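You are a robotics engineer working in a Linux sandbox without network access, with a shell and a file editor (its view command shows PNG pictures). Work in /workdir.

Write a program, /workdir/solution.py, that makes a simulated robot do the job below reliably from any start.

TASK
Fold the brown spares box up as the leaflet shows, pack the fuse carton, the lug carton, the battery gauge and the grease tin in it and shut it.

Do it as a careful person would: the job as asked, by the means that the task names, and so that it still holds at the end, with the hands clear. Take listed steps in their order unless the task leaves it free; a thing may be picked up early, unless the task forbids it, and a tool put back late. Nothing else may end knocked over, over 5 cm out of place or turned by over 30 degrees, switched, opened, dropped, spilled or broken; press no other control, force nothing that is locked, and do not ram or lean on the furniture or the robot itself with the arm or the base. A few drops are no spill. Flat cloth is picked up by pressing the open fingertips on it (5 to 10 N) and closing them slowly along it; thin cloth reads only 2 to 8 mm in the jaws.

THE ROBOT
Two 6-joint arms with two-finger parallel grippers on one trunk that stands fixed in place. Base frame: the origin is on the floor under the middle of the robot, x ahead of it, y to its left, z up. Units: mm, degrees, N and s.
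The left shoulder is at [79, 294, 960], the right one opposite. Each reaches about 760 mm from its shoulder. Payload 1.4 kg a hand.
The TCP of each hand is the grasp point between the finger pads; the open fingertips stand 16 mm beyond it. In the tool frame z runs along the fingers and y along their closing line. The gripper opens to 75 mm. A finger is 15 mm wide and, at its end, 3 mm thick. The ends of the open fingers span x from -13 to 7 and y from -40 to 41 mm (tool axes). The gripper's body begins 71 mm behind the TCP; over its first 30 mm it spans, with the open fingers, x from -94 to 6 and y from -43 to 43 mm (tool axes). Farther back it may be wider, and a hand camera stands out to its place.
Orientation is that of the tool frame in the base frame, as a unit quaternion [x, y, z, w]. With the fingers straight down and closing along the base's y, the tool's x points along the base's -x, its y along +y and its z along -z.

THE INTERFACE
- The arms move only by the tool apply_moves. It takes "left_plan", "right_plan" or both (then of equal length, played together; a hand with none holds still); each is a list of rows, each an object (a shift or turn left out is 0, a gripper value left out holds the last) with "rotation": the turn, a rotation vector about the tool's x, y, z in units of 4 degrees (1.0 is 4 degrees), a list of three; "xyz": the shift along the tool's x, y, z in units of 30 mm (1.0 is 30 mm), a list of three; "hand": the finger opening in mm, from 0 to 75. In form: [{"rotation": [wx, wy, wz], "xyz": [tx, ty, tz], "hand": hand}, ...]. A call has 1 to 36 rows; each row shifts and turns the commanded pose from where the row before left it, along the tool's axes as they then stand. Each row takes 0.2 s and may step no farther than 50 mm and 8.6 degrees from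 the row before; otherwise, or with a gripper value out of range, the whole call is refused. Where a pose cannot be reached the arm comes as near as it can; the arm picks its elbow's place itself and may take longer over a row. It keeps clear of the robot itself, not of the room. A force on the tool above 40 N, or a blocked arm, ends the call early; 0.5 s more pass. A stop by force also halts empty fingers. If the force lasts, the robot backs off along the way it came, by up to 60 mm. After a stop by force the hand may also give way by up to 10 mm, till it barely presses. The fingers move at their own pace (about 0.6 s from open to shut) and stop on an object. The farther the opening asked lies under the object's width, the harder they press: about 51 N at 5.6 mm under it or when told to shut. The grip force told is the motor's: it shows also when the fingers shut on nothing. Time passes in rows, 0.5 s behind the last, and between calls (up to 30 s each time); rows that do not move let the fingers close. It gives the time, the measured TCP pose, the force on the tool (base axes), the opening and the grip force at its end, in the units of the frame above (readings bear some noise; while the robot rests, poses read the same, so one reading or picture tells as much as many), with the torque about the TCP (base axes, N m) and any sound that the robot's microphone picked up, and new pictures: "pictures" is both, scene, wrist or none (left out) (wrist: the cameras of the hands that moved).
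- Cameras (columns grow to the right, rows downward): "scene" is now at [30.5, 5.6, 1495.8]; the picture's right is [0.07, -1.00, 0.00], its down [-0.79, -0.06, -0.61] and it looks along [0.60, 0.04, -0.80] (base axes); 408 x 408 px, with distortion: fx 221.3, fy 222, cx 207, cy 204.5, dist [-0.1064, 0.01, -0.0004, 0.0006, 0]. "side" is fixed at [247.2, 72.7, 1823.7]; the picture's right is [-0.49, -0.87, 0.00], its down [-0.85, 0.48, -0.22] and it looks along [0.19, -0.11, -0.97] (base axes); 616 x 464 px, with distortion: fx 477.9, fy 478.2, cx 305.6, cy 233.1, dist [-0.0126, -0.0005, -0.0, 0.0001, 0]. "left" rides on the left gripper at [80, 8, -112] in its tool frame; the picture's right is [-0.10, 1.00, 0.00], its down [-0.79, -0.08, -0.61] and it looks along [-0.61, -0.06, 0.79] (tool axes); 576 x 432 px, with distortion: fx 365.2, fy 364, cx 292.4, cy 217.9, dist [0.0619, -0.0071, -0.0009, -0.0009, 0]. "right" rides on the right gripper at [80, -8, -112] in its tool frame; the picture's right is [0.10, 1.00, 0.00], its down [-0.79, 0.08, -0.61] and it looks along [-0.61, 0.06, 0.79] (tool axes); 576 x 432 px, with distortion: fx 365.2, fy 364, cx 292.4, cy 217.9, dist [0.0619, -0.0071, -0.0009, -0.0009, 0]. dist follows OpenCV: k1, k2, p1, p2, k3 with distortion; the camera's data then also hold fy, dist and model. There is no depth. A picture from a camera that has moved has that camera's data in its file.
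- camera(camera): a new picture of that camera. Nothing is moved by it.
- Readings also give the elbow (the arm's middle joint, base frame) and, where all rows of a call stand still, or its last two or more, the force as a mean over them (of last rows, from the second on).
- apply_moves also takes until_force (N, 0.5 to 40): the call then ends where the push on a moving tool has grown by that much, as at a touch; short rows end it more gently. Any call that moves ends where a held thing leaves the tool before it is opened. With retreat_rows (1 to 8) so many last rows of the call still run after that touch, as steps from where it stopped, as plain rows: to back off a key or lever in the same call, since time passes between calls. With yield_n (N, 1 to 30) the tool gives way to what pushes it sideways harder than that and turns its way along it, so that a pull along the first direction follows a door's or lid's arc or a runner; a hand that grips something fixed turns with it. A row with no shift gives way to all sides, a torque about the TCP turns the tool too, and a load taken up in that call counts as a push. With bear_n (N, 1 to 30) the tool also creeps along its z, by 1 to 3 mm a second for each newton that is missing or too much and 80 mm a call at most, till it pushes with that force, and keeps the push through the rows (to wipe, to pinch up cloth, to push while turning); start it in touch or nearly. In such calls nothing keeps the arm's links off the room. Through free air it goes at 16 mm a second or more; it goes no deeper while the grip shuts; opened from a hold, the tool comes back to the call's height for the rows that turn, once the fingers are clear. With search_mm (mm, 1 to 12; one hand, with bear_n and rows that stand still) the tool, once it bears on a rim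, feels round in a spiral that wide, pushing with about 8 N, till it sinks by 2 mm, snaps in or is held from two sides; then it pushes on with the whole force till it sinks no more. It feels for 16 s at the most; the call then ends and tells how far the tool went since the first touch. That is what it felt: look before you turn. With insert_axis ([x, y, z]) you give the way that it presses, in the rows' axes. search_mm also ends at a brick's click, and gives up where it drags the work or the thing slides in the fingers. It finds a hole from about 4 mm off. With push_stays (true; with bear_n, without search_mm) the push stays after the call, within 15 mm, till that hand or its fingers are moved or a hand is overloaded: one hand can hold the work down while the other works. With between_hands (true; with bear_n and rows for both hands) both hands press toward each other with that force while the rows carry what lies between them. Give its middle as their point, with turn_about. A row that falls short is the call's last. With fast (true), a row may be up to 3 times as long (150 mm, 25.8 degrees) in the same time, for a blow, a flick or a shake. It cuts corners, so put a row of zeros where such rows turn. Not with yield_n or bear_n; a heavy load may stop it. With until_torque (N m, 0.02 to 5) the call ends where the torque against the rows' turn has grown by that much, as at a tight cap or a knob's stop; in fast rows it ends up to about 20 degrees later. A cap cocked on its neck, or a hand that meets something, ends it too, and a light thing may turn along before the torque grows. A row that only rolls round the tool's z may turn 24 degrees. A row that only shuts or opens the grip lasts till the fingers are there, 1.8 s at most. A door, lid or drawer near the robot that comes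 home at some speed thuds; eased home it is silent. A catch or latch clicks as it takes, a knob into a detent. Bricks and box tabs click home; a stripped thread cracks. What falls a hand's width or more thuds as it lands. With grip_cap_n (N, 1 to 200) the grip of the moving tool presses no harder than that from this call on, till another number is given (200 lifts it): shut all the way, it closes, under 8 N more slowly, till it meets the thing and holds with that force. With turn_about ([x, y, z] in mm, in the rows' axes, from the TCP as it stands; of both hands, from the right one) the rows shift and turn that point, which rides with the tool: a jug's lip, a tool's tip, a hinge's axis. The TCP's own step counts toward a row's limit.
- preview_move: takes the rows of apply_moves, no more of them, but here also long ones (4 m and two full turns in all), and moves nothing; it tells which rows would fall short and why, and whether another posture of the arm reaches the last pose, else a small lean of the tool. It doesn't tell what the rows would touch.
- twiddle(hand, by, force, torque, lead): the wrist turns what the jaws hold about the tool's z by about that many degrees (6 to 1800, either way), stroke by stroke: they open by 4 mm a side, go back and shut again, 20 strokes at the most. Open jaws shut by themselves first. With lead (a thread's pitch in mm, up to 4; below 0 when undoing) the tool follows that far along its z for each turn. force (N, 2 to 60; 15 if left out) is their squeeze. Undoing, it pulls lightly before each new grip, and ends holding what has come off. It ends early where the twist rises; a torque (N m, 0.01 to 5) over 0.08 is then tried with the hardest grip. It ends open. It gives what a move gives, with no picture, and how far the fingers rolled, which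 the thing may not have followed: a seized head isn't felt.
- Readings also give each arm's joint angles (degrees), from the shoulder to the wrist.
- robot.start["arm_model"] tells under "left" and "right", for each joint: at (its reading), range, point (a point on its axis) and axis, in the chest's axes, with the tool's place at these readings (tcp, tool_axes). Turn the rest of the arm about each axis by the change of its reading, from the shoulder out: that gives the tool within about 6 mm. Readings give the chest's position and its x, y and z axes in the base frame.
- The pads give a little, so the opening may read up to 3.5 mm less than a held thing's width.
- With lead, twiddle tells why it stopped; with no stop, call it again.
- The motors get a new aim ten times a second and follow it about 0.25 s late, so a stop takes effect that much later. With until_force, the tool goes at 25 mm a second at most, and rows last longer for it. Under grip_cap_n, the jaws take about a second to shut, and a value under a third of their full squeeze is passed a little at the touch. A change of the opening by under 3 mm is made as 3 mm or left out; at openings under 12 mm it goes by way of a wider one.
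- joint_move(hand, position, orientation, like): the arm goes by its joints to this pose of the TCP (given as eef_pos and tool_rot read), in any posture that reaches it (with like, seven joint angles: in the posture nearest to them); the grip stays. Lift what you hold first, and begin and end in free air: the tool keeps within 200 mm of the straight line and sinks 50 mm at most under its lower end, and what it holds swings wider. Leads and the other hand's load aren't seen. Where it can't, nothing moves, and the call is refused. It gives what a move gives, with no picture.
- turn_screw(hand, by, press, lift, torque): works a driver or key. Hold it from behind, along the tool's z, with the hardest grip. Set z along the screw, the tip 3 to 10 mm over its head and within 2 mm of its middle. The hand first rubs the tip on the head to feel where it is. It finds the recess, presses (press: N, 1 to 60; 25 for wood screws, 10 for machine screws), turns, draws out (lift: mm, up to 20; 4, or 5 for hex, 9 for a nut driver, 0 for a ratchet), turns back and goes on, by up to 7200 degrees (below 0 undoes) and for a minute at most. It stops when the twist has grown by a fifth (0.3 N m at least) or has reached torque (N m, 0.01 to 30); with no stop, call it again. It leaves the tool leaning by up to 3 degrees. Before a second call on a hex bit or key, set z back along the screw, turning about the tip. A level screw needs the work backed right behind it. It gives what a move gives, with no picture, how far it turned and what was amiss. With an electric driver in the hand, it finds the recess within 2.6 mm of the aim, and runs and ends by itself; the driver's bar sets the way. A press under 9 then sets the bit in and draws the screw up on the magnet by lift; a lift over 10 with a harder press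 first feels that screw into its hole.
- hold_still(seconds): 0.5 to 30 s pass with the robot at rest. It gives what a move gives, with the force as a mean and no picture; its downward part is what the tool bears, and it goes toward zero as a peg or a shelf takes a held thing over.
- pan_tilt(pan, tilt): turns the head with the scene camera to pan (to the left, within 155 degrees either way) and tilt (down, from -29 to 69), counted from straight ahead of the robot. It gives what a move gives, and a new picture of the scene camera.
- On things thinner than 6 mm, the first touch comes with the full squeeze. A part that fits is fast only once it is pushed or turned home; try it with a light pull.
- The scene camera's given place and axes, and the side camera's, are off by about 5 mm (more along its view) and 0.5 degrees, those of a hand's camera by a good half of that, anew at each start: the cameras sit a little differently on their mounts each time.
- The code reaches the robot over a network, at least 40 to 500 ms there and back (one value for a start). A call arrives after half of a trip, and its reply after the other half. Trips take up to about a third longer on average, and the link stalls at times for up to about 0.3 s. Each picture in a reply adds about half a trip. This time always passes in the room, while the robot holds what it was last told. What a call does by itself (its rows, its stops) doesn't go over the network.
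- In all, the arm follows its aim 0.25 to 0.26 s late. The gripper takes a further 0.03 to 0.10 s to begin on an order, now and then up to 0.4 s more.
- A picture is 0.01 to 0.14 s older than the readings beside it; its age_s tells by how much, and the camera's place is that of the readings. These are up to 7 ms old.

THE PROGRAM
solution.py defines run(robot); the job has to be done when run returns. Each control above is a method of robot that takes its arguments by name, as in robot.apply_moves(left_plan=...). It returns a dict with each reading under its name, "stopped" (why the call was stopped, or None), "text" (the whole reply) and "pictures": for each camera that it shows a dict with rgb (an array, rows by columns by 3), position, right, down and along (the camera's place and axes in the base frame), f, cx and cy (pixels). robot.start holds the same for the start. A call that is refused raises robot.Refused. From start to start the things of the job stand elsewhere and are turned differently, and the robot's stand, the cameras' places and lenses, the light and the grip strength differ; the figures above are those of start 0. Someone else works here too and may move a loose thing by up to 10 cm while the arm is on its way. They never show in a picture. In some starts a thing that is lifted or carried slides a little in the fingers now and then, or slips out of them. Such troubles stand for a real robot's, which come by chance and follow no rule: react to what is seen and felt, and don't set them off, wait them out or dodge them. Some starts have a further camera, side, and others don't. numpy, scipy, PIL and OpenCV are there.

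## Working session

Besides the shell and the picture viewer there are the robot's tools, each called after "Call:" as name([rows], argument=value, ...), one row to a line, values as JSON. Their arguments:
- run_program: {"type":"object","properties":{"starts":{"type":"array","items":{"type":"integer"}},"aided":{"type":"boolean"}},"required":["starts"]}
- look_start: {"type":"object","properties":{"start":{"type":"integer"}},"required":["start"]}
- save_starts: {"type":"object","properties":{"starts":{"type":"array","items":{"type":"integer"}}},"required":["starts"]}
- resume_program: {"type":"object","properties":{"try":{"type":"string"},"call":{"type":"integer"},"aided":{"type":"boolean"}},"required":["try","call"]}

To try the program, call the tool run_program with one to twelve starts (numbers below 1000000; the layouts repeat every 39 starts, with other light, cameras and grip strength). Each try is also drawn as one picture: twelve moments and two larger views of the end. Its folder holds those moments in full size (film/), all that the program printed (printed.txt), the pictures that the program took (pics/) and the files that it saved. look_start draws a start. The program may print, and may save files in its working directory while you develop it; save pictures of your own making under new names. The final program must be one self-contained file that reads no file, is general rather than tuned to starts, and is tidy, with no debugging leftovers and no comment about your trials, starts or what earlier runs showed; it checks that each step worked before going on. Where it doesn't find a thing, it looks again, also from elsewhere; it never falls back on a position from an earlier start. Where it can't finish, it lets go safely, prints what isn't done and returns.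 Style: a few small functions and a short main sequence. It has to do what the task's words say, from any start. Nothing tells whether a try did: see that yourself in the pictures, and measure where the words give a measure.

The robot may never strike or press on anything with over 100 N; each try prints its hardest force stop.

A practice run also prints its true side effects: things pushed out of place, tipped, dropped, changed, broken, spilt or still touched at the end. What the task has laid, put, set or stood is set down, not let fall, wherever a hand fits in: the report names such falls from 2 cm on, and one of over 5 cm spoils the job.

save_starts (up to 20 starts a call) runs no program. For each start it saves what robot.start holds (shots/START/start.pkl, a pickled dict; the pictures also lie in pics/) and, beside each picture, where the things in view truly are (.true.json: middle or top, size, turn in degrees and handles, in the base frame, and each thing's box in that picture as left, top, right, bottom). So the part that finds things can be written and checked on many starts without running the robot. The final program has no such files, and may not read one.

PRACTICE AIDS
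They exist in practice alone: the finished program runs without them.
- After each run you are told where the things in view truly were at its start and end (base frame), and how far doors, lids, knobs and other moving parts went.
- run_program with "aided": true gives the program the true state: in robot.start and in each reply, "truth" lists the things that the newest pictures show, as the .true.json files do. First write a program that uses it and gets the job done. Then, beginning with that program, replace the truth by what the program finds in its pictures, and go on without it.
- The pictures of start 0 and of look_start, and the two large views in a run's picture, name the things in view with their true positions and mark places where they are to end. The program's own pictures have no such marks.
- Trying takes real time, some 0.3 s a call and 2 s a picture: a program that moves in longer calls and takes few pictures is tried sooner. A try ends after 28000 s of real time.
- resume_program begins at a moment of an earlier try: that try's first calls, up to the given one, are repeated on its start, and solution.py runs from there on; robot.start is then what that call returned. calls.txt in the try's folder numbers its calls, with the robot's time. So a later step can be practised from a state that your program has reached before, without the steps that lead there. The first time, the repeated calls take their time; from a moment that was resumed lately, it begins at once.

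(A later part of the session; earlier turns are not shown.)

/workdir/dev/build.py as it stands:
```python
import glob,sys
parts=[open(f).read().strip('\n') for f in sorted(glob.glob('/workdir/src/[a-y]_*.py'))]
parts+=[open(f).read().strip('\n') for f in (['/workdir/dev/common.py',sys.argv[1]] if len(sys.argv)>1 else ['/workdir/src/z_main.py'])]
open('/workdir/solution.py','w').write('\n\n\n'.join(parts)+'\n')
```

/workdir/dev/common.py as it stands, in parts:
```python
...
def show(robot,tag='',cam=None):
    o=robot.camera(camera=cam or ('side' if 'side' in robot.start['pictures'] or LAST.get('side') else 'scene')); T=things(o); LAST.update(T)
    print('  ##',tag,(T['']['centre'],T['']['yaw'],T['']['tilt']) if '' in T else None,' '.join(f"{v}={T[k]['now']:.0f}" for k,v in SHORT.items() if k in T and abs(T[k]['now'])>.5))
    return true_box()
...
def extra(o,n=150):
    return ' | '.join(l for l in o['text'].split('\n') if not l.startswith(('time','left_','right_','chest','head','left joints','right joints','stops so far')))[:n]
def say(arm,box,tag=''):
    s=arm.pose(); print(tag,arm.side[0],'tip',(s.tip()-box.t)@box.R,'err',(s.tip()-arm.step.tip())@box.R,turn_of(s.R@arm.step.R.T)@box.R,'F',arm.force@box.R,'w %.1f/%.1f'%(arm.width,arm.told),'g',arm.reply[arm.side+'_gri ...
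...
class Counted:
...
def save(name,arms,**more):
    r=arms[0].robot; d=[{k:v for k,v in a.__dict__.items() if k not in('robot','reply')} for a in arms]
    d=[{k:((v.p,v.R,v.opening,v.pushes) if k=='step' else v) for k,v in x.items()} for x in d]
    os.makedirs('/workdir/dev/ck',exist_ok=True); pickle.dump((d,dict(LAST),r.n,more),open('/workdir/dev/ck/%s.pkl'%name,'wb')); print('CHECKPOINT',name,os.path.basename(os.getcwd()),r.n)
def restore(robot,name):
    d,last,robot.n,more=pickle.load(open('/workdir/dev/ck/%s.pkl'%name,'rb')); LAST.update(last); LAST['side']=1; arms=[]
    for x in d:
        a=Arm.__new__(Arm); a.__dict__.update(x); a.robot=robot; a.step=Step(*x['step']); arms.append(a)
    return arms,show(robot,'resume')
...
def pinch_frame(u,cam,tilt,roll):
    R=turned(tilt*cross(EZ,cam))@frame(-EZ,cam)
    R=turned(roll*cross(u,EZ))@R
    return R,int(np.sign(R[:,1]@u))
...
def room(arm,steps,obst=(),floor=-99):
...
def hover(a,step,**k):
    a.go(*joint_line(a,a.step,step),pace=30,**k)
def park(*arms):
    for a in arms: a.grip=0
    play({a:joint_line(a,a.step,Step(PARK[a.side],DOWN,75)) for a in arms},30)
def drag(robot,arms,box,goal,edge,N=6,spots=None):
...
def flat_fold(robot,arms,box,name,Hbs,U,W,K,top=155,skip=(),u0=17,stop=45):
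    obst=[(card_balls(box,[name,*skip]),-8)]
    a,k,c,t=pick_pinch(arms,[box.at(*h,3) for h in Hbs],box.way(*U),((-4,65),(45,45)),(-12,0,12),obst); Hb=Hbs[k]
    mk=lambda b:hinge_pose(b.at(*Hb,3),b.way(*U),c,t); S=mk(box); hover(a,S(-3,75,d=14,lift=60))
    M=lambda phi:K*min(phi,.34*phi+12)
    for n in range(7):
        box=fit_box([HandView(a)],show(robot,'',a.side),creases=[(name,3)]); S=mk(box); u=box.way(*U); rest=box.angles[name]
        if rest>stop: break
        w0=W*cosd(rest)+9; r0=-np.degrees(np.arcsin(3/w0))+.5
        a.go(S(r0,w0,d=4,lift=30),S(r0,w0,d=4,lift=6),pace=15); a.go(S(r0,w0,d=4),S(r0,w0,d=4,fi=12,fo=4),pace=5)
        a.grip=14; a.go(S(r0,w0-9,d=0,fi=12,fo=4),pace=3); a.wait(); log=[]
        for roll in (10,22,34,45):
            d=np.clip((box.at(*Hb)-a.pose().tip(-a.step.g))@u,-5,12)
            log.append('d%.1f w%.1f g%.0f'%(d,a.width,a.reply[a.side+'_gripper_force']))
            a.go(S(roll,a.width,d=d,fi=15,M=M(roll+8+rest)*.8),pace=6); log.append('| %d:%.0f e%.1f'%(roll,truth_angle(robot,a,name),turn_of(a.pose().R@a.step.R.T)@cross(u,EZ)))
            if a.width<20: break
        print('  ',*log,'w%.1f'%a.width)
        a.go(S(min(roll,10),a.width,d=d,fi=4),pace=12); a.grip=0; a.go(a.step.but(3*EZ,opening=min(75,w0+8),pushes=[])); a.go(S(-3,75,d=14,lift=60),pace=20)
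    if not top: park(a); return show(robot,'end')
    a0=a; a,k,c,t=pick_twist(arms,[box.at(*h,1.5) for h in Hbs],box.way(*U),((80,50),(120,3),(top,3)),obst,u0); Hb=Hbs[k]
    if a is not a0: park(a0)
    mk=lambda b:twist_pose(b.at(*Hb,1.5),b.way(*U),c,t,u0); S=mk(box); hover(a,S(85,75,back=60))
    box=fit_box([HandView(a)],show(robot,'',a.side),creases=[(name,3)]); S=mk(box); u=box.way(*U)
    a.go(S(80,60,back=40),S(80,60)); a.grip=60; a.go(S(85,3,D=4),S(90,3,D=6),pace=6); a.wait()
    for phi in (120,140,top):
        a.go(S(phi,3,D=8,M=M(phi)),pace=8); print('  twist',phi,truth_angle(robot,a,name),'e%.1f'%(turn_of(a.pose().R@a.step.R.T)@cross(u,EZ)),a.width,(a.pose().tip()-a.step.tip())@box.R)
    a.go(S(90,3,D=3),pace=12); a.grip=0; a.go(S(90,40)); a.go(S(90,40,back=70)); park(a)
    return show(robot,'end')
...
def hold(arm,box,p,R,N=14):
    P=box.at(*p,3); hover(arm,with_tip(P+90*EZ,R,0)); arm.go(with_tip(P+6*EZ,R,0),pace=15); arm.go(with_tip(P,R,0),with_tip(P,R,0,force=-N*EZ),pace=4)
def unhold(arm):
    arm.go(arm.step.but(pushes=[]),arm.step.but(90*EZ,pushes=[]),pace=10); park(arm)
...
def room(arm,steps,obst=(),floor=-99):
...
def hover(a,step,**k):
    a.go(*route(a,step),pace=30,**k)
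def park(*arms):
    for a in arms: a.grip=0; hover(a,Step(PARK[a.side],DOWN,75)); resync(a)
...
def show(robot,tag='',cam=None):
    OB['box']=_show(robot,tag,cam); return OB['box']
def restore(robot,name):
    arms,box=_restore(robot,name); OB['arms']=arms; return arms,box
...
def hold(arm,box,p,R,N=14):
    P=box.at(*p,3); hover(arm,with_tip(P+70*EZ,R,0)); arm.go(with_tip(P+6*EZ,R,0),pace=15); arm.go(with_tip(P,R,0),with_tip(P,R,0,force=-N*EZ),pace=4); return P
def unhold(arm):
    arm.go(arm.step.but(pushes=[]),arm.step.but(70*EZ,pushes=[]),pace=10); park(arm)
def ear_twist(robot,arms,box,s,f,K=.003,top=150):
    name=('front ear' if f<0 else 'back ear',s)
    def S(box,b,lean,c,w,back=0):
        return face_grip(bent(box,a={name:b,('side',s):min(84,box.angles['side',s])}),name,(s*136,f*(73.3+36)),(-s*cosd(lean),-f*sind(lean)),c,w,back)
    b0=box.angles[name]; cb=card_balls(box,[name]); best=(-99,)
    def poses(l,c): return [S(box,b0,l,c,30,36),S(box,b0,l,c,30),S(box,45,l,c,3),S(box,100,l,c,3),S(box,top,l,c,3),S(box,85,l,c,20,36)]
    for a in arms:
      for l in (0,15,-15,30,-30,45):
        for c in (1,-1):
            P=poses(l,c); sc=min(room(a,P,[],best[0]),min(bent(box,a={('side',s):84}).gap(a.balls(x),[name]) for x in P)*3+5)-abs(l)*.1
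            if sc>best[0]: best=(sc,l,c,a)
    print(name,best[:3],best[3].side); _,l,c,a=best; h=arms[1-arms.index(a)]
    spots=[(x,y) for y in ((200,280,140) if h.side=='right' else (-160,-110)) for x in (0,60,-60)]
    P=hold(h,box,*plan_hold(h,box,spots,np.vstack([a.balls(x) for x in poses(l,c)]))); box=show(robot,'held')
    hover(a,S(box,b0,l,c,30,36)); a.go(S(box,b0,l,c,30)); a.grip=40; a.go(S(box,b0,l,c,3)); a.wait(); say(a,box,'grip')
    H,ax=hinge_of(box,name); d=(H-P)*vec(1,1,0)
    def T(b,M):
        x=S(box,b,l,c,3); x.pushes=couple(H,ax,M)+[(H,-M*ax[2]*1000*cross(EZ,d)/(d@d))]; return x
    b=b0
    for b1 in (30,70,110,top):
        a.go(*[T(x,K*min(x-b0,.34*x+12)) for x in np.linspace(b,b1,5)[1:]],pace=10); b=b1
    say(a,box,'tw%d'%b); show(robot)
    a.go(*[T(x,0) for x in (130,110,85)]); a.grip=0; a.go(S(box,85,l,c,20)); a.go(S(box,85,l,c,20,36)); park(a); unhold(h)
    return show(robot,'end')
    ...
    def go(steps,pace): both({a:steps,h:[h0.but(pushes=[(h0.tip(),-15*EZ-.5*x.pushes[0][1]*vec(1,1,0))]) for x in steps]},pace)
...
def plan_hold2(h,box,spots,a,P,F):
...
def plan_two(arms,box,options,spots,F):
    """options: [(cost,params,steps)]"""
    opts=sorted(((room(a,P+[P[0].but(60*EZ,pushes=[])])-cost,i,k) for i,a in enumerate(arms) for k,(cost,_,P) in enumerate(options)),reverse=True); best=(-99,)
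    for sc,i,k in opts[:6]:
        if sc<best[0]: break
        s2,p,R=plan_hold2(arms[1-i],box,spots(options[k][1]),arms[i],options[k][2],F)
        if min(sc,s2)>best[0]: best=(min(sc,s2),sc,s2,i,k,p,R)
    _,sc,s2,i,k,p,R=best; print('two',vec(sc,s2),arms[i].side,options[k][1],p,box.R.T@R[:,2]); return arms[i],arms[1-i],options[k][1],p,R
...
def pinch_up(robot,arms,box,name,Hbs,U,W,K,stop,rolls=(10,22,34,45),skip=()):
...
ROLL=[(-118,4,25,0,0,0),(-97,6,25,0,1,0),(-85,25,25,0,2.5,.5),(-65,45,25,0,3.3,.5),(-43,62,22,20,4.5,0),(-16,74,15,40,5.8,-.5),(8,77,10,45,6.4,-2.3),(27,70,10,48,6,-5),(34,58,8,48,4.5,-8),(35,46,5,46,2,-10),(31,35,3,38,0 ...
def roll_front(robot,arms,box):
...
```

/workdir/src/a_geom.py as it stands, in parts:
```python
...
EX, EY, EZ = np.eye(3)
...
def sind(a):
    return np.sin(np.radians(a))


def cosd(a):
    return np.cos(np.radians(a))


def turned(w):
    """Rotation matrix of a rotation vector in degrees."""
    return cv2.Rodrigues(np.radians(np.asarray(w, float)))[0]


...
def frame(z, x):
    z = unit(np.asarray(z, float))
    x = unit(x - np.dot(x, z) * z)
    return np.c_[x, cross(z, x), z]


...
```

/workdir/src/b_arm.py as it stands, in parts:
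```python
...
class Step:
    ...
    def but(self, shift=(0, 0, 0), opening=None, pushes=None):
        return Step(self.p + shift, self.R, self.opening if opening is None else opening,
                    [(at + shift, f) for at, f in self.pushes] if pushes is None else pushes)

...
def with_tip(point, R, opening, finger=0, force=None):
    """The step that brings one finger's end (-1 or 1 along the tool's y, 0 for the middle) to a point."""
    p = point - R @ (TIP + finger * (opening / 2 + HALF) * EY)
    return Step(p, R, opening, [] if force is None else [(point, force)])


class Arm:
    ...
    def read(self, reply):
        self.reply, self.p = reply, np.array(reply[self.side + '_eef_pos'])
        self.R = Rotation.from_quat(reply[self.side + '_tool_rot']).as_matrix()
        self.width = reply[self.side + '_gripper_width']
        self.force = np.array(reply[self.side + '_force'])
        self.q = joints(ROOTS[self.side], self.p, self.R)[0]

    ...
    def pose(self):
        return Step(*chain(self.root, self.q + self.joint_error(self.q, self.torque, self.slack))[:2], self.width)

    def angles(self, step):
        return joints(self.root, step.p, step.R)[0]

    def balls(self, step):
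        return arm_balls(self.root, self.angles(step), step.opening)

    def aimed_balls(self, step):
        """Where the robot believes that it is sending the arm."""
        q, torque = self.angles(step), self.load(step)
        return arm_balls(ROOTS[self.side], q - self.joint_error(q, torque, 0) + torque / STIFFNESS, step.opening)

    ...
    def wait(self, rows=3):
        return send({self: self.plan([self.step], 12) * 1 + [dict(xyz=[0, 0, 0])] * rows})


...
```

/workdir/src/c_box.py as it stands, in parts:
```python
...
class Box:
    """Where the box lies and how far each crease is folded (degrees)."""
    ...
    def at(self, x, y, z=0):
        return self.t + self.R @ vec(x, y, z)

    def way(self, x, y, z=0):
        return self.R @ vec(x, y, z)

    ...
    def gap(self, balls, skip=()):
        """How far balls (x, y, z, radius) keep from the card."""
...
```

```bash
cd /workdir; cat dev/t9.py dev/t8.py | head -40; for r in 028 029; do echo == $r; grep -v '^$' runs/${r}_start1/printed.txt | cut -c1-150 | head -50; done
```

```text
def trial(robot):
    arms,box=restore(robot,'flat'); a,h=arms; s=1; u=box.way(s,0)
    R=frame(box.way(0,-.5,-.87),box.way(-1,0,0)); x=[with_tip(box.at(146,-30,0),pinch_frame(u,-cross(EZ,u),0,-9)[0],50,1,force=-12*u)]
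    sc,p,R=plan_hold2(h,box,[(-10,30)],a,x,-15*EZ+5*u); print(sc)
    P=hold(h,box,p,R,16); box=show(robot,'held'); h0=h.step
    for lean,T,w,dn,tilt in ((9,8,60,4,0),(9,12,60,4,0),(4,12,70,4,0),(15,12,50,4,0),(9,12,60,4,20),(9,12,60,4,-20),(9,15,60,4,0)):
        R,g=pinch_frame(u,-cross(EZ,u),tilt,-lean); box=true_box()
        s0=with_tip(box.at(146*s,-10,2.5*abs(sind(tilt))),R,w,g); tip=s0.tip(g)
        hover(a,s0.but(6*u+50*EZ)); a.go(s0.but(6*u+5*EZ)); y=s0.but(6*u); a.go(y,y.but(pushes=[(tip,-dn*EZ)]),pace=3)
        both({a:[s0.but(pushes=[(tip,-dn*EZ-T*u)])],h:[h0.but(pushes=[(h0.tip(),-16*EZ+.45*T*u)])]},3); out=[]
        for z in (0,2,5,9,13):
            if z: a.go(s0.but(z*EZ-(48-np.sqrt(48**2-z*z))*u,pushes=[(tip,-T*u)]),pace=3)
            LAST.update(things(robot.camera(camera='left'))); LAST.update(things(robot.camera(camera='side'))); B=true_box(); p=(a.pose().tip(g)-B.t)@B.R; A=B.angles
            out.append('%d:(%.1f %.1f) %.1f F%.0f,%.0f'%(z,p[0],p[2],48*sind(A['side',s]),a.force@u,a.force[2]))
            if p[0]<132: break
        print(lean,T,tilt,*out,'slid',((B.t-box.t)@box.R)[0].round())
        if p[0]>132: both({a:[s0.but(pushes=[(tip,-T*u)]),s0.but(pushes=[])],h:[h0,h0]},6)
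        a.go(a.pose().but(5*EZ+10*u),s0.but(8*u+50*EZ)); h.go(h0); LAST.update(things(robot.camera(camera='left')))
def trial(robot):
    arms,box=restore(robot,'dr3')
    for f in (-1,1): box=ear_twist(robot,arms,box,-1,f)
    box=drag(robot,arms,box,Box(410,0,180,box.angles),180,spots=[(x,y) for x in (-50,0,50) for y in (-160,-150,150,200,250)])
    save('ears',arms)
    box=front_lift(robot,arms,box); save('lift',arms)
== 028
  ## resume ([406.0, 14.0, 742.0], 176.0, 0) rfe=-14 rbe=-14
('front ear', 1) (np.float64(0.9607643583301524), 15, -1) left
hold 25.0 (0, 200) [ 0.  0. -1.]
  ## held ([406.0, 14.0, 742.0], 176.0, 0) rbe=-14 lbe=-15 rs=84 ls=84
grip l tip [ 101.6 -100.5   12.9] err [-3.3  0.9 -1.6] [-0.1  0.8 -1.5] F [ 0.5 -2.1  1.1] w 2.0/0.0 g 52.7 stops so far: 2, the hardest at 40 N
tw150 l tip [ 84.1 -48.5  15.1] err [ 0.6 -0.3 -1.7] [-0.1 -0.2 -1.1] F [-2.7  2.5 -1.9] w 2.0/0.0 g 53.3 stops so far: 2, the hardest at 40 N
  ##  ([406.0, 14.0, 743.0], 176.0, 0) rfe=151 rs=84 bw=-1 lid=1
  ## end ([406.0, 14.0, 742.0], 176.0, 0) rfe=81 rbe=-14
('back ear', 1) (np.float64(19.16636425028674), 0, 1) left
hold 20.5 (0, 200) [ 0.  -0.7 -0.7]
  ## held ([406.0, 14.0, 742.0], 176.0, 0) rfe=81 rbe=-14 lbe=-15 rs=84 ls=84
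grip l tip [105.8 105.5  12.5] err [-0.1  0.2 -0.6] [ 0.1  0.2 -0.1] F [0.8 1.1 2. ] w 2.0/0.0 g 51.1 stops so far: 2, the hardest at 40 N
tw150 l tip [80.4 43.6 15. ] err [-1.1 -1.1 -0.7] [-0.1 -0.2  0.4] F [-0.6  1.1 -1.5] w 2.0/0.0 g 51.6 stops so far: 2, the hardest at 40 N
  ##  ([406.0, 14.0, 742.0], 176.0, 0) rfe=81 rbe=150 lbe=-14 rs=84
  ## end ([406.0, 14.0, 742.0], 176.0, 0) rfe=81 rbe=81 bw=-1 lid=1
drag 375.0 25.0 12.804245944510427 [ -50. -160.    3.] [-50. 150.   3.]
dragged l tip [ -49.7 -160.     2.7] err [ 0.3 -0.  -0.3] [ 0.  -0.1 -0.2] F [-2.9 -0.1  4.9] w 0.0/0.0 g 40.8 stops so far: 2, the hardest at 40 N
dragged r tip [-49.8 150.5   4.3] err [0.2 0.5 1.3] [0.5 0.4 0.5] F [-3.9 -0.4  4.7] w 0.0/0.0 g 40.7 stops so far: 2, the hardest at 40 N
  ## dragged ([361.0, 5.0, 742.0], 178.0, 0) rfe=81 rbe=81
CHECKPOINT dr3 028_start1 244
('front ear', -1) (np.float64(12.279379509488422), 0, -1) left
hold 25.0 (0, 200) [ 0.  0. -1.]
  ## held ([361.0, 5.0, 742.0], 178.0, 0) rfe=81 rbe=81 lbe=-14 rs=83 ls=84
grip l tip [-107.2 -108.4   11.1] err [ 0.1  2.8 -1.8] [ 0.2  0.1 -0.2] F [ 4.  -0.9  0.6] w 2.0/0.0 g 52.9 stops so far: 2, the hardest at 40 N
tw150 l tip [-48.7 -58.3  18.4] err [ 29.7 -18.8   2.4] [ -3.   -4.1 -14.1] F [-0.4 -1.   1.5] w 3.1/0.0 g 52.7 stops so far: 2, the hardest at 40 N
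  ##  ([341.0, 5.0, 742.0], -175.0, 0) fw=1 lfe=126 ls=71
  ## end ([347.0, 5.0, 742.0], -177.0, 0) rfe=81 lfe=72 rbe=81
('back ear', -1) (np.float64(-38.14073480507081), 30, 1) right
hold 25.0 (0, -160) [ 0.  0. -1.]
  ## held ([347.0, 5.0, 742.0], -177.0, 0) rfe=81 lfe=72 rbe=81 rs=83 ls=68
   !! 269 None right hand out of reach, approached as far as the arm can: row 15 (row 15: joint 4 at its end (1 is at the shoulder); short by 15.0 mm 
   !! 270 None right hand out of reach, approached as far as the arm can: row 23 (row 23: joint 4 at its end (1 is at the shoulder); short by 12.0 mm 
   !! 271 None right hand out of reach, approached as far as the arm can: row 3 (row 3: joint 4 at its end (1 is at the shoulder); short by 10.0 mm an
grip r tip [-120.9  122.5   23.9] err [ 0.5 -1.2 -0.3] [-0.2  0.2  0.6] F [0.7 9.9 9. ] w 0.0/0.0 g 40.5 stops so far: 2, the hardest at 40 N
tw150 r tip [-51.1  14.8   2.7] err [ 36.  -32.  -16.6] [-5.5 -2.9  3.6] F [-5.2 -3.9  2.3] w 0.0/0.0 g 40.4 stops so far: 2, the hardest at 40 N
  ##  ([338.0, 12.0, 741.0], -178.0, 0) rfe=81 lfe=72 lbe=153 rs=83 ls=53
  ## end ([338.0, 12.0, 742.0], -178.0, 0) rfe=81 rbe=81
drag 375.0 25.0 25.0 [ -50. -160.    3.] [-50. 150.   3.]
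dragged l tip [ -38.9 -162.5    1.5] err [11.1 -2.5 -1.5] [-0.8 -2.2 -1.1] F [ 5.9 -1.7  5.2] w 0.0/0.0 g 40.8 stops so far: 2, the hardest at 40 N
dragged r tip [ 13.3 107.5   1.1] err [ 63.3 -42.5  -1.9] [ -7.  -13.1   4.7] F [ 8.2  1.3 17.3] w 0.0/0.0 g 40.7 stops so far: 2, the hardest at 40 N
  ## dragged ([370.0, 11.0, 742.0], 178.0, 0) rfe=81 rbe=81 lw=1
CHECKPOINT ears 028_start1 292
== 029
  ## resume ([361.0, 5.0, 742.0], 178.0, 0) rfe=81 rbe=81
('front ear', -1) (np.float64(12.760533945102509), 0, -1) left
hold 25.0 (0, 200) [ 0.  0. -1.]
  ## held ([361.0, 5.0, 742.0], 178.0, 0) rfe=81 rbe=81 lbe=-14 rs=83 ls=84
grip l tip [-108.2 -107.7   19.8] err [ 0.3  3.4 -4. ] [ 0.4  0.  -0.1] F [ 1.9 -1.4  0.2] w 2.0/0.0 g 53.3 
tw150 l tip [-56.7 -54.1  27.2] err [ 22.9 -14.5   0.3] [ -2.1  -3.  -11.6] F [-1.4 -2.5  2.1] w 3.4/0.0 g 53.4 
  ##  ([346.0, 5.0, 743.0], -177.0, 1) lfe=128 ls=79 bw=1
  ## end ([346.0, 5.0, 742.0], -178.0, 0) rfe=81 rbe=81
('back ear', -1) (np.float64(8.382270420285892), 0, 1) right
hold 25.0 (0, -160) [ 0.  0. -1.]
  ## held ([346.0, 5.0, 742.0], -178.0, 0) rfe=81 lfe=73 rbe=81 rs=83 ls=76
grip r tip [-111.6  111.4   19.1] err [-0.1  0.3 -2.9] [ 0.2  0.1 -0.3] F [-0.5  1.  -0.9] w 2.0/0.0 g 53.3 
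tw150 r tip [-73.5  42.8  28.5] err [ 9.6  3.3 -0.5] [-0.6 -1.1  6.4] F [-2.9 -1.1  0.9] w 2.6/0.0 g 52.6 
  ##  ([342.0, 5.0, 743.0], -179.0, 1) fw=1 rfe=81 lfe=73 rbe=81 lbe=140 ls=75 bw=-1
   !! 281 None right hand out of reach, approached as far as the arm can: row 3 (row 3: joint 4 at its end (1 is at the shoulder); short by 7.0 mm and
  ## end ([342.0, 5.0, 742.0], -179.0, 0) rfe=81 lfe=73
drag 375.0 25.0 25.0 [ -50. -160.    3.] [-50. 150.   3.]
   !! 288 stopped in row 9 (left hand): the force on the tool passed its limit at 40 N (the readings are from after the stop); the commanded pose is n
dragged l tip [ -48.9 -163.2    1.2] err [ 1.1 -3.2 -1.8] [-0.7  0.1 -0.1] F [ 5.  -1.3  4.7] w 0.0/0.0 g 0.0 
dragged r tip [-50.  152.9   0.5] err [ 0.   2.9 -2.5] [1.  0.1 0.2] F [5.6 0.5 4.8] w 0.0/0.0 g 40.9 
  ## dragged ([402.0, 5.0, 742.0], 179.0, 0) rfe=81 rbe=81
CHECKPOINT ears 029_start1 293
lift 25.0 left 1 0
hold -0.6 (0, 15) [ 0.  -0.5 -0.9]
  ## held ([404.0, 7.0, 741.0], 179.0, 0) rfe=81 lfe=72 rbe=81 lbe=79 rs=83 ls=74
edge l tip [   0.4 -140.5    6.8] err [0.4 2.8 1.7] [ 1.3 -0.2  0.3] F [ 3.2 -8.2 -0.1] w 72.8/71.8 g 3.9 
  ##  ([404.0, 7.0, 741.0], 179.0, 0) fw=1 rfe=81 lfe=72 rbe=81 lbe=79 rs=83 ls=74
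th25 l tip [ -5.4 -98.   69.6] err [-5.4 24.   3.9] [ 4.   1.3 -0.1] F [ 0.3 -0.1 -1.3] w 72.1/71.8 g 0.0 
  ##  ([404.0, 7.0, 741.0], 179.0, 0) rfe=81 lfe=72 rbe=81 lbe=79 rs=83 ls=74
th55 l tip [ -3.3 -45.6  94.1] err [-3.3 28.8  4.7] [ 5.   1.4 -0.4] F [ 2.3 -1.7  0.1] w 55.1/55.0 g 0.0 
  ##  ([404.0, 7.0, 741.0], 179.0, 0) rfe=81 lfe=72 rbe=81 lbe=79 rs=83 ls=74
th85 l tip [-3.6  6.9 93.5] err [-3.6 31.1 13.1] [ 6.1  1.4 -0.1] F [ 2.7 -2.9  0.4] w 41.0/40.6 g 0.1 
  ##  ([404.0, 7.0, 741.0], 179.0, 0) rfe=81 lfe=72 rbe=81 lbe=79 rs=83 ls=74
  ## end ([405.0, 8.0, 742.0], 179.0, 0) rfe=81 rbe=81
CHECKPOINT lift 029_start1 313
```

```bash
cd /workdir/dev; python3 - <<'E'
s=open('common.py').read()
s=s.replace("for b1 in (30,70,110,top):\n        a.go(*[T(x,K*min(x-b0,.34*x+12))","for b1 in (30,70,top):\n        a.go(*[T(x,.08*min(1,(x-b0)/15))")
s=s.replace("a.go(*[T(x,0) for x in (130,110,85)])","a.go(*[T(x,0) for x in (105,85)])")
s=s.replace("M=lambda phi:K*min(phi,.34*phi+12)\n    for n in range(6)","M=lambda phi:K\n    for n in range(6)")
i=s.index('ROLL=['); j=s.index('\n',i)
s=s[:i]+"ROLL=[(-118,4,25,0,0,0),(-97,6,25,0,1,0),(-85,25,25,0,2.5,.5),(-65,45,25,0,3,.5),(-43,62,22,20,3.2,0),(-16,76,15,40,3,0),(10,78,10,45,2.7,-.5),(27,70,10,48,1.2,-5),(34,58,8,48,0,-7.5),(34,46,5,42,0,-8),(30,35,3,35,-1,-8),(22,26,0,24,0,-4),(10,22,0,10,0,0)]"+s[j:]
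open('common.py','w').write(s)
E
cat > t12.py <<'E'
def trial(robot):
    arms,box=restore(robot,'dr3')
    for f in (-1,1): box=ear_twist(robot,arms,box,-1,f,top=118)
    box=drag(robot,arms,box,Box(410,0,180,box.angles),180,spots=[(x,y) for x in (-50,0,50) for y in (-160,-150,150,200,250)])
    save('ears',arms)
    box=pinch_up(robot,arms,box,'inner',[(0,-131.4),(15,-131.4),(-15,-131.4)],(0,-1),46.6,.3,15,rolls=(10,22,34)); save('inner',arms)
    if box.angles['inner']>13: box=roll_front(robot,arms,box); save('front',arms)
E
python3 build.py t12.py
```

```text
(no output)
```

Call:
resume_program(try="028_start1", call=244, aided=true)

```text
start 1: the program ran to its end; ended at 772 s after 122 calls; force stops 0; side effects: none; picture: runs/038_start1/film.png
truly, at the start (base frame, mm): brown spares box middle [319.0, 90.0, 741.0], turned 176.0 degrees; fuse carton middle [310.0, 347.0, 749.0], turned -131.0 degrees; brown spares box inside top [319.0, 88.0, 743.0], turned 176.0 degrees; lug carton middle [359.0, 444.0, 750.0], turned -39.0 degrees; battery gauge middle [385.0, -407.0, 750.0], turned -174.0 degrees; grease tin middle [508.0, -290.0, 749.0], turned -113.0 degrees; brown spares box lid middle [305.0, -106.0, 741.0], turned to 0.0 degrees (shut 90.0, open 0.0); brown spares box lid flap middle [298.0, -196.0, 741.0], turned to 0.0 degrees (shut 90.0, open 0.0); brown spares box left lid wing middle [414.0, -117.0, 741.0], turned to 0.0 degrees (shut 90.0, open 0.0); brown spares box back wall middle [311.0, -10.0, 741.0], turned to -0.0 degrees (shut 90.0, open 0.0); brown spares box right lid wing middle [194.0, -101.0, 741.0], turned to 0.0 degrees (shut 90.0, open 0.0); brown spares box front wall middle [326.0, 191.0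, 741.0], turned to -0.0 degrees (shut 90.0, open 0.0); brown spares box wall top middle [328.0, 218.0, 741.0], turned to -0.0 degrees (shut 90.0, open 0.0); brown spares box right front ear middle [206.0, 201.0, 741.0], turned to -0.0 degrees (shut 90.0, open 0.0); brown spares box inner wall middle [330.0, 245.0, 741.0], turned to 0.0 degrees (shut 90.0, open 0.0); brown spares box left back ear middle [432.0, -18.0, 741.0], turned to 0.0 degrees (shut 90.0, open 0.0)
truly, at the end (base frame, mm): brown spares box middle [405.0, -11.0, 741.0], turned 177.0 degrees; fuse carton middle [310.0, 347.0, 749.0], turned -131.0 degrees; brown spares box inside top [405.0, -13.0, 743.0], turned 177.0 degrees; lug carton middle [359.0, 444.0, 750.0], turned -39.0 degrees; battery gauge middle [385.0, -407.0, 750.0], turned -174.0 degrees; grease tin middle [509.0, -295.0, 749.0], turned -112.0 degrees; brown spares box lid flap middle [392.0, -298.0, 742.0], turned to 0.3 degrees (shut 90.0, open 0.0); brown spares box right lid wing middle [285.0, -205.0, 742.0], turned to 0.4 degrees (shut 90.0, open 0.0); brown spares box lid middle [396.0, -207.0, 742.0], turned to -0.2 degrees (shut 90.0, open 0.0); brown spares box left lid wing middle [506.0, -215.0, 742.0], turned to 0.4 degrees (shut 90.0, open 0.0); brown spares box inner wall middle [410.0, 94.0, 807.0], turned to 52.0 degrees (shut 90.0, open 0.0); brown spares box wall top middle [410.0, 98.0, 781.0], turned to 2.4 degrees (shut 90.0, open 0.0); brown spares box right back ear middle [328.0, -85.0, 769.0], turned to 80.6 degrees (shut 90.0, open 0.0); brown spares box back wall middle [400.0, -112.0, 742.0], turned to 0.1 degrees (shut 90.0, open 0.0); brown spares box right front ear middle [337.0, 70.0, 769.0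], turned to 81.4 degrees (shut 90.0, open 0.0); brown spares box front wall middle [409.0, 81.0, 760.0], turned to 50.5 degrees (shut 90.0, open 0.0)
truly, parts that move: brown spares box lid turns from 90 (shut) to 0 (open) degrees: 0 at the start, -0.3 to 1.3 on the way, -0.2 at the end; brown spares box lid flap turns from 90 (shut) to 0 (open) degrees: 0 at the start, 0 to 0.4 on the way, 0.3 at the end; brown spares box left lid wing turns from 90 (shut) to 0 (open) degrees: 0 at the start, 0 to 0.4 on the way, 0.4 at the end; brown spares box back wall turns from 90 (shut) to 0 (open) degrees: -0 at the start, -1.1 to 0.3 on the way, 0.1 at the end; brown spares box right lid wing turns from 90 (shut) to 0 (open) degrees: 0 at the start, 0 to 0.5 on the way, 0.4 at the end; brown spares box front wall turns from 90 (shut) to 0 (open) degrees: -0 at the start, -0.5 to 93.1 on the way, 50.5 at the end; brown spares box wall top turns from 90 (shut) to 0 (open) degrees: -0 at the start, -1.8 to 14.2 on the way, 2.4 at the end; brown spares box right front ear turns from 90 (shut) to 0 (open) degrees: -0 at the start, -0 to 110 on the way, 81.4 at the end
```

```bash
/workdir/dev/p 170 | sed 's/(\[.*, 0)//'
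```

```text
  ## resume  rfe=81 rbe=81
('front ear', -1) (np.float64(12.760533945102509), 0, -1) left
hold 25.0 (0, 200) [ 0.  0. -1.]
  ## held  rfe=81 rbe=81 lbe=-14 rs=83 ls=84
grip l tip [-108.7 -107.6   22.1] err [-0.2  3.5 -1.8] [ 0.3  0.3 -0.1] F [0.4 0.4 2. ] w 2.0/0.0 g 52.8 
tw118 l tip [-68.6 -56.3  26.5] err [-3.9 -1.3 -2. ] [-0.5  0.7  0.3] F [-0.9  0.9 -1.2] w 2.0/0.0 g 53.0 
  ##   lfe=118 ls=85
  ## end  rfe=81 rbe=81
('back ear', -1) (np.float64(20.29113015548996), 0, 1) right
hold 25.0 (0, -160) [ 0.  0. -1.]
  ## held  rfe=81 lfe=62 rbe=81 rs=83 ls=83
grip r tip [-107.9  111.1   21.6] err [ 1.   0.  -2.1] [ 0.1 -0.2 -0.5] F [1.3 1.8 1.9] w 2.0/0.0 g 53.1 
tw118 r tip [-64.7  55.8  26.2] err [ 0.4  0.8 -2.7] [ 0.3 -0.1 -0.5] F [-1.  -1.5 -0.8] w 2.0/0.0 g 53.3 
  ##   rfe=81 lfe=62 rbe=81 lbe=118 ls=84
  ## end  rfe=81 rbe=81
drag 375.0 25.0 25.0 [ -50. -160.    3.] [-50. 150.   3.]
dragged l tip [ -56.1 -159.4    1.4] err [-6.1  0.6 -1.6] [-0.2  1.3 -0.2] F [ 5.3 -1.4  4.8] w 0.0/0.0 g 40.2 
dragged r tip [-47.6 153.1   0.3] err [ 2.4  3.1 -2.7] [ 0.9 -0.3 -0.1] F [4.3 0.2 5.3] w 0.0/0.0 g 40.3 
  ## dragged  rfe=81 rbe=81
CHECKPOINT ears 038_start1 292
pinch 15.0 left (0, 1, 12)
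  ##   rfe=81 lfe=62 rbe=81 lbe=62 rs=83 ls=83
   e0.3 d5.5 dz0.8 e0.3 e0.3 d3.0 w48.1 g11 | 10:9 d3.8 w47.8 g10 | 22:15 d3.6 w46.2 g9 | 34:30 w41.7
  ##   iw=8 wt=-1 rfe=81 lfe=61 rbe=81 lbe=62 rs=83 ls=82
   e0.4 d6.6 dz0.8 e0.4 e0.1 d5.9 w50.0 g12 | 10:21 d0.8 w43.9 g12 | 22:30 d1.4 w43.4 g9 | 34:41 w42.3
  ##   iw=18 rfe=81 lfe=61 rbe=81 lbe=61 rs=83 ls=82
  ## end  iw=18 rfe=81 rbe=81
CHECKPOINT inner 038_start1 326
two [25.  23.5] left (1, 0, 0) (0, 45) [-0.3 -0.  -1. ]
  ## held  rfe=81 lfe=61 lbe=61 rs=83 ls=82
t1 l tip [   0.7 -175.1    4.2] err [ 0.7 -0.2 -1.1] [ 0.5 -0.1  0.2] F [-0.2 -2.8 -0.6] w 0.0/0.0 g 40.4 
  ##   iw=18 wt=1 rfe=81 lfe=61 lbe=61 rs=83 ls=82
t2 l tip [   0.8 -164.5   27. ] err [ 0.8 -1.6  2.7] [ 0.3 -0.3 -0.2] F [ 0.6 -5.2 -0.3] w 0.0/0.0 g 40.2 
  ##   iw=31 wt=8 fw=5 rfe=81 lfe=61 lbe=61 rs=83 ls=82
t3 l tip [   1.2 -141.5   48.1] err [1.2 1.3 3.7] [ 0.5 -0.6 -0.1] F [ 0.6 -3.9 -0.1] w 0.0/0.0 g 40.4 
  ##   iw=49 wt=14 fw=13 rfe=81 lfe=61 lbe=61 rs=83 ls=82
t4 l tip [   1.2 -126.9   61. ] err [1.2 3.2 3.3] [ 0.5 -0.1 -0.5] F [ 1.5 -4.  -1.8] w 20.1/20.0 g 0.2 
  ##   iw=58 wt=14 fw=32 rfe=81 lfe=65 lbe=61 rs=83 ls=76
t5 l tip [   0.9 -105.4   74.2] err [0.9 7.8 3.8] [ 1.6  0.3 -0.5] F [ 3.5 -4.   0.2] w 39.8/40.0 g 0.0 
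  ##   iw=50 wt=11 fw=61 rfe=83 lfe=78 lbe=61 rs=82 ls=70
t6 l tip [  0.8 -81.8  76.3] err [0.8 8.4 2.5] [ 1.6  0.4 -0.4] F [ 3.5 -3.5  0.6] w 43.5/43.8 g 0.0 
  ##   iw=46 wt=9 fw=81 rfe=88 lfe=86 lbe=61 rs=81 ls=70
t7 l tip [ -0.4 -68.   65.5] err [-0.4  6.6 -0. ] [ 0.7  0.5 -0.5] F [ 3.4 -1.4  3.8] w 46.8/47.0 g 0.3 
  ##   iw=58 wt=12 fw=88 rfe=89 lfe=95 lbe=61 rs=81 ls=74
t8 l tip [ -0.7 -61.1  58.8] err [-0.7  6.6  4.4] [ 1.1  0.1 -0.3] F [ 2.2 -0.5  7. ] w 46.8/47.0 g 0.6 
  ##   iw=66 wt=12 fw=92 rfe=104 lfe=102 lbe=61 rs=81 ls=76
t9 l tip [ -0.6 -57.7  55.1] err [-0.6  7.2 11. ] [ 1.7 -0.1 -0.4] F [ 2.8 -1.3  9.2] w 41.8/42.0 g 0.5 
  ##   iw=73 wt=12 fw=93 rfe=110 lfe=104 lbe=61 rs=80 ls=78
t10 l tip [ -1.1 -57.9  50. ] err [-1.1  7.6 16. ] [ 2.1 -0.1 -0.4] F [ 2.2 -1.1 12. ] w 36.9/35.0 g 7.4 
  ##   iw=86 wt=10 fw=92 rfe=99 lfe=98 lbe=61 rs=80 ls=80
t11 l tip [ -0.5 -62.7  49.3] err [-0.5  5.3 23.3] [ 2.  -0.  -0.1] F [ 4.  -4.6 12.3] w 26.5/24.0 g 10.8 
  ##   iw=94 wt=6 fw=91 rfe=98 lfe=97 lbe=61 rs=81 ls=81
t12 l tip [ -0.1 -69.1  51.1] err [-0.1  3.9 29.1] [ 1.5  0.4 -0.3] F [-1.3  0.2  9.1] w 11.7/10.0 g 7.8 
  ##   iw=95 wt=9 fw=91 rfe=91 lfe=91 lbe=61 rs=82 ls=82
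shut l tip [ -1.6 -71.4  54.7] err [-1.6  1.6 32.7] [ 1.5  0.7 -0.2] F [-0.4 -0.5 10.1] w 0.0/0.0 g 40.7 
  ##   iw=83 wt=8 fw=84 rfe=88 lfe=88 lbe=61 rs=82 ls=82
  ## end  iw=52 wt=2 fw=50 rfe=81 rbe=81
CHECKPOINT front 038_start1 366
```

```bash
cd /workdir/dev; cat >> common.py <<'E'
def roll_front(robot,arms,box):
    def S(box,c,tilt,x,y,z,lean,w,fy,fz):
        R,g=pinch_frame(box.way(0,-1),c*box.way(1,0),tilt,-lean); s=with_tip(box.at(x,y-76.5,z),R,w,-g,force=box.way(0,fy,fz)); s.g=g; return s
    a,h,k,p,R=plan_two(arms,box,[(abs(t)*.15+abs(x)*.1,(c,t,x),[S(box,c,t,x,*r) for r in ROLL[::2]]) for c in (1,-1) for t in (0,15,-15) for x in (0,-25,25)],lambda k:[(x,y) for y in (45,100,160) for x in (0,50,-50)],-15*EZ)
    hold(h,box,p,R,15); box=show(robot,'held'); P=[S(box,*k,*r) for r in ROLL[:6]+[(8,80,10,45,2.5,0),(24,76,10,55,.5,-4)]]; hover(a,P[0].but(50*EZ)); a.go(P[0].but(5*EZ)); a.go(P[0],pace=4)
    a.go(*P[1:],pace=6); g=P[0].g
    def tip():
        t=(a.pose().tip(-g)-box.t)@box.R; return t[1]+76.5,t[2]
    for i in range(12):
        y,z=tip(); print('  inner tip %.1f %.1f w %.1f g %.0f'%(y,z,a.width,a.reply[a.side+'_gripper_force']),'F',a.force@box.R,extra(a.reply),end=''); show(robot)
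        psi=np.degrees(np.arctan2(55-z,y-2))+12; F=min(16,8+2*i)
        if z<25: break
        y1,z1=2+37*cosd(psi)-2,55-37*sind(psi)
        a.go(S(box,*k,y1,z1,max(0,8-psi/4),y1+np.interp(z,(44,52),(1,12)),-1,-F*np.interp(psi,(30,70),(1,.5))),pace=5)
    a.grip=200; a.go(S(box,*k,8,20,0,8,0,-5),pace=4); a.wait(); say(a,box,'shut'); show(robot); a.grip=0; a.go(a.step.but(opening=25,pushes=[])); a.wait(); a.go(a.step.but(60*EZ)); park(a); unhold(h)
    return show(robot,'end')
E
cat > t12.py <<'E'
def trial(robot):
    arms,box=restore(robot,'inner')
    box=roll_front(robot,arms,box); save('front',arms)
E
python3 build.py t12.py
```

```text
(no output)
```

Call:
resume_program(try="038_start1", call=326, aided=true)

```text
start 1: the program ran to its end; ended at 771 s after 34 calls; force stops 0; side effects: none; picture: runs/039_start1/film.png
truly, at the start (base frame, mm): brown spares box middle [319.0, 90.0, 741.0], turned 176.0 degrees; fuse carton middle [310.0, 347.0, 749.0], turned -131.0 degrees; brown spares box inside top [319.0, 88.0, 743.0], turned 176.0 degrees; lug carton middle [359.0, 444.0, 750.0], turned -39.0 degrees; battery gauge middle [385.0, -407.0, 750.0], turned -174.0 degrees; grease tin middle [508.0, -290.0, 749.0], turned -113.0 degrees; brown spares box lid middle [305.0, -106.0, 741.0], turned to 0.0 degrees (shut 90.0, open 0.0); brown spares box lid flap middle [298.0, -196.0, 741.0], turned to 0.0 degrees (shut 90.0, open 0.0); brown spares box left lid wing middle [414.0, -117.0, 741.0], turned to 0.0 degrees (shut 90.0, open 0.0); brown spares box back wall middle [311.0, -10.0, 741.0], turned to -0.0 degrees (shut 90.0, open 0.0); brown spares box right lid wing middle [194.0, -101.0, 741.0], turned to 0.0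 degrees (shut 90.0, open 0.0); brown spares box front wall middle [326.0, 191.0, 741.0], turned to -0.0 degrees (shut 90.0, open 0.0); brown spares box wall top middle [328.0, 218.0, 741.0], turned to -0.0 degrees (shut 90.0, open 0.0); brown spares box right front ear middle [206.0, 201.0, 741.0], turned to -0.0 degrees (shut 90.0, open 0.0); brown spares box inner wall middle [330.0, 245.0, 741.0], turned to 0.0 degrees (shut 90.0, open 0.0); brown spares box left back ear middle [432.0, -18.0, 741.0], turned to 0.0 degrees (shut 90.0, open 0.0)
truly, at the end (base frame, mm): brown spares box middle [404.0, -10.0, 741.0], turned 178.0 degrees; fuse carton middle [310.0, 347.0, 749.0], turned -131.0 degrees; brown spares box inside top [404.0, -12.0, 743.0], turned 178.0 degrees; lug carton middle [359.0, 444.0, 750.0], turned -39.0 degrees; battery gauge middle [385.0, -407.0, 750.0], turned -174.0 degrees; grease tin middle [508.0, -293.0, 749.0], turned -112.0 degrees; brown spares box lid flap middle [393.0, -297.0, 742.0], turned to 0.3 degrees (shut 90.0, open 0.0); brown spares box right lid wing middle [286.0, -205.0, 742.0], turned to 0.4 degrees (shut 90.0, open 0.0); brown spares box lid middle [396.0, -206.0, 742.0], turned to -0.2 degrees (shut 90.0, open 0.0); brown spares box left lid wing middle [507.0, -214.0, 742.0], turned to 0.4 degrees (shut 90.0, open 0.0); brown spares box wall top middle [409.0, 97.0, 782.0], turned to 28.1 degrees (shut 90.0, open 0.0); brown spares box right back ear middle [329.0, -85.0, 768.0], turned to 80.6 degrees (shut 90.0, open 0.0); brown spares box inner wall middle [408.0, 78.0, 798.0], turned to 70.0 degrees (shut 90.0, open 0.0); brown spares box back wall middle [400.0, -111.0, 742.0], turned to 0.2 degrees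 (shut 90.0, open 0.0); brown spares box right front ear middle [338.0, 69.0, 768.0], turned to 83.6 degrees (shut 90.0, open 0.0); brown spares box front wall middle [408.0, 82.0, 760.0], turned to 51.0 degrees (shut 90.0, open 0.0)
truly, parts that move: brown spares box lid turns from 90 (shut) to 0 (open) degrees: 0 at the start, -0.3 to 1.3 on the way, -0.2 at the end; brown spares box lid flap turns from 90 (shut) to 0 (open) degrees: 0 at the start, 0 to 0.4 on the way, 0.3 at the end; brown spares box left lid wing turns from 90 (shut) to 0 (open) degrees: 0 at the start, 0 to 0.4 on the way, 0.4 at the end; brown spares box back wall turns from 90 (shut) to 0 (open) degrees: -0 at the start, -1.1 to 0.3 on the way, 0.2 at the end; brown spares box right lid wing turns from 90 (shut) to 0 (open) degrees: 0 at the start, 0 to 0.5 on the way, 0.4 at the end; brown spares box front wall turns from 90 (shut) to 0 (open) degrees: -0 at the start, -0.5 to 92.2 on the way, 51 at the end; brown spares box wall top turns from 90 (shut) to 0 (open) degrees: -0 at the start, -1.8 to 57.2 on the way, 28.1 at the end; brown spares box right front ear turns from 90 (shut) to 0 (open) degrees: -0 at the start, -0 to 87.9 on the way, 83.6 at the end
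```

```bash
/workdir/dev/p 200 | sed 's/(\[.*, 0)//'
```

```text
  ## resume  iw=18 rfe=81 rbe=81
two [25.  23.5] left (1, 0, 0) (0, 45) [-0.3 -0.  -1. ]
  ## held  rfe=81 lfe=61 lbe=61 rs=83 ls=82
  inner tip 25.4 76.5 w 55.3 g 0 F [ 3.5 -1.4  3.9]   ##   iw=54 wt=12 fw=82 lfe=87 lbe=61 rs=81 ls=72
  inner tip 30.2 68.4 w 43.7 g 1 F [-1.3  2.2  7.4]   ##   iw=65 wt=13 fw=84 lfe=92 lbe=61 rs=81 ls=74
  inner tip 37.9 61.8 w 46.9 g 1 F [ 1.6 -0.   7.3]   ##   iw=69 wt=13 fw=91 lfe=102 lbe=61 rs=81 ls=76
  inner tip 39.7 52.6 w 46.9 g 1 F [ 2.9 -0.3 10.5]   ##   iw=82 wt=13 fw=92 lfe=102 lbe=61 rs=81 ls=80
  inner tip 39.9 50.3 w 46.9 g 1 F [ 1.  -0.2 15.2]   ##   iw=86 wt=13 fw=92 lfe=101 lbe=61 rs=81 ls=81
  inner tip 39.6 48.8 w 46.9 g 1 F [ 1.6 -0.1 17.5]   ##   iw=90 wt=13 fw=92 lfe=100 lbe=61 rs=82 ls=82
  inner tip 35.7 29.2 w 42.2 g 2 F [ 0.5  0.5 10.5]   ##   iw=114 wt=18 fw=91 lfe=91 lbe=61 rs=84 ls=84
  inner tip 26.7 22.9 w 27.0 g 15 F [ 3.3 -1.4 10. ]   ##   iw=117 wt=31 fw=90 lfe=90 lbe=61 rs=86 ls=86
shut l tip [ -0.  -73.4  20. ] err [-0.   0.6 -0. ] [ 0.1  0.3 -0. ] F [-0.4  0.8  2.3] w 8.2/0.0 g 41.3 
  ##   iw=122 wt=57 fw=91 lfe=90 lbe=61 rs=88 ls=88
  ## end  iw=70 wt=28 fw=51 rfe=84 rbe=81
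CHECKPOINT front 039_start1 360
```

```bash
cd /workdir/dev
cat >> common.py <<'E'
def roll_front(robot,arms,box):
    def S(box,c,tilt,x,y,z,lean,w,fy,fz):
        R,g=pinch_frame(box.way(0,-1),c*box.way(1,0),tilt,-lean); s=with_tip(box.at(x,y-76.5,z),R,w,-g,force=box.way(0,fy,fz)); s.g=g; return s
    def Pr(box,c,tilt,x,F=0,z=53):
        R=turned(tilt*box.way(0,1))@frame(-EZ,c*box.way(0,1)); return with_tip(box.at(x,-71.5+c*1,z),R,0,force=-F*EZ)
    best=(-99,)
    for a in arms:
      h=arms[1-arms.index(a)]
      for c in (1,-1):
        for t in (0,15,-15,25,-25):
          for x in (-40,40):
            P=[S(box,c,t,x,*r) for r in ROLL[::2]]; sc=room(a,P,[],best[0])-abs(t)*.1
            if sc<best[0]: continue
            B,A=a.balls(P[-1]),a.aimed_balls(P[-1])
            for c2 in (1,-1):
              for t2 in (0,15,-15,25,-25):
                Q=[Pr(box,c2,t2,-np.sign(x)*70,F,z) for F,z in ((25,50),(0,53),(0,90))]
                s2=min(sc,room(h,Q,[(B,10)],best[0]),gap(h.aimed_balls(Q[0]),A)-20)-abs(t2)*.1
                if s2>best[0]: best=(s2,a,h,(c,t,x),(c2,t2,-np.sign(x)*70))
    _,a,h,k,k2=best; print(best[0],a.side,k,k2)
    P=[S(box,*k,*r) for r in ROLL[::2]]; sc,p,R=plan_hold2(h,box,[(x,y) for y in (45,100,160) for x in (0,50,-50)],a,P,-15*EZ); print(sc,p)
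    hold(h,box,p,R,15); box=show(robot,'held'); P=[S(box,*k,*r) for r in ROLL[:6]+[(8,80,10,45,2.5,0),(24,76,10,55,.5,-4)]]; hover(a,P[0].but(50*EZ)); a.go(P[0].but(5*EZ)); a.go(P[0],pace=4)
    a.go(*P[1:],pace=6); g=P[0].g
    def tip():
        t=(a.pose().tip(-g)-box.t)@box.R; return t[1]+76.5,t[2]
    for i in range(12):
        y,z=tip(); print('  inner tip %.1f %.1f w %.1f g %.0f'%(y,z,a.width,a.reply[a.side+'_gripper_force']),'F',a.force@box.R,extra(a.reply),end=''); show(robot)
        psi=np.degrees(np.arctan2(55-z,y-2))+12; F=min(16,8+3*i)
        if z<27: break
        y1,z1=2+37*cosd(psi)-2,55-37*sind(psi)
        a.go(S(box,*k,y1,z1,max(0,8-psi/4),y1+np.interp(z,(44,52),(1,12)),-1,-F*np.interp(psi,(30,70),(1,.5))),pace=5)
    a.grip=14; a.go(S(box,*k,9,16,0,9,0,-8),pace=4); a.wait(); say(a,box,'shut'); show(robot)
    h.go(h.step.but(pushes=[]),h.step.but(70*EZ,pushes=[]),pace=10); box=show(robot); hover(h,Pr(box,*k2,0,90)); h.go(Pr(box,*k2,0,59)); save('pinched',arms,k=k,k2=k2)
    for F in (5,10,15,20,25):
        h.go(Pr(box,*k2,F,52),pace=4); say(h,box,'press%d'%F); show(robot)
    h.go(Pr(box,*k2,0,52),Pr(box,*k2,0,90)); show(robot); park(h)
    a.grip=0; a.go(a.step.but(opening=25,pushes=[])); a.wait(); a.go(a.step.but(60*EZ)); park(a)
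    return show(robot,'end')
E
python3 build.py t12.py
```

```text
(no output)
```

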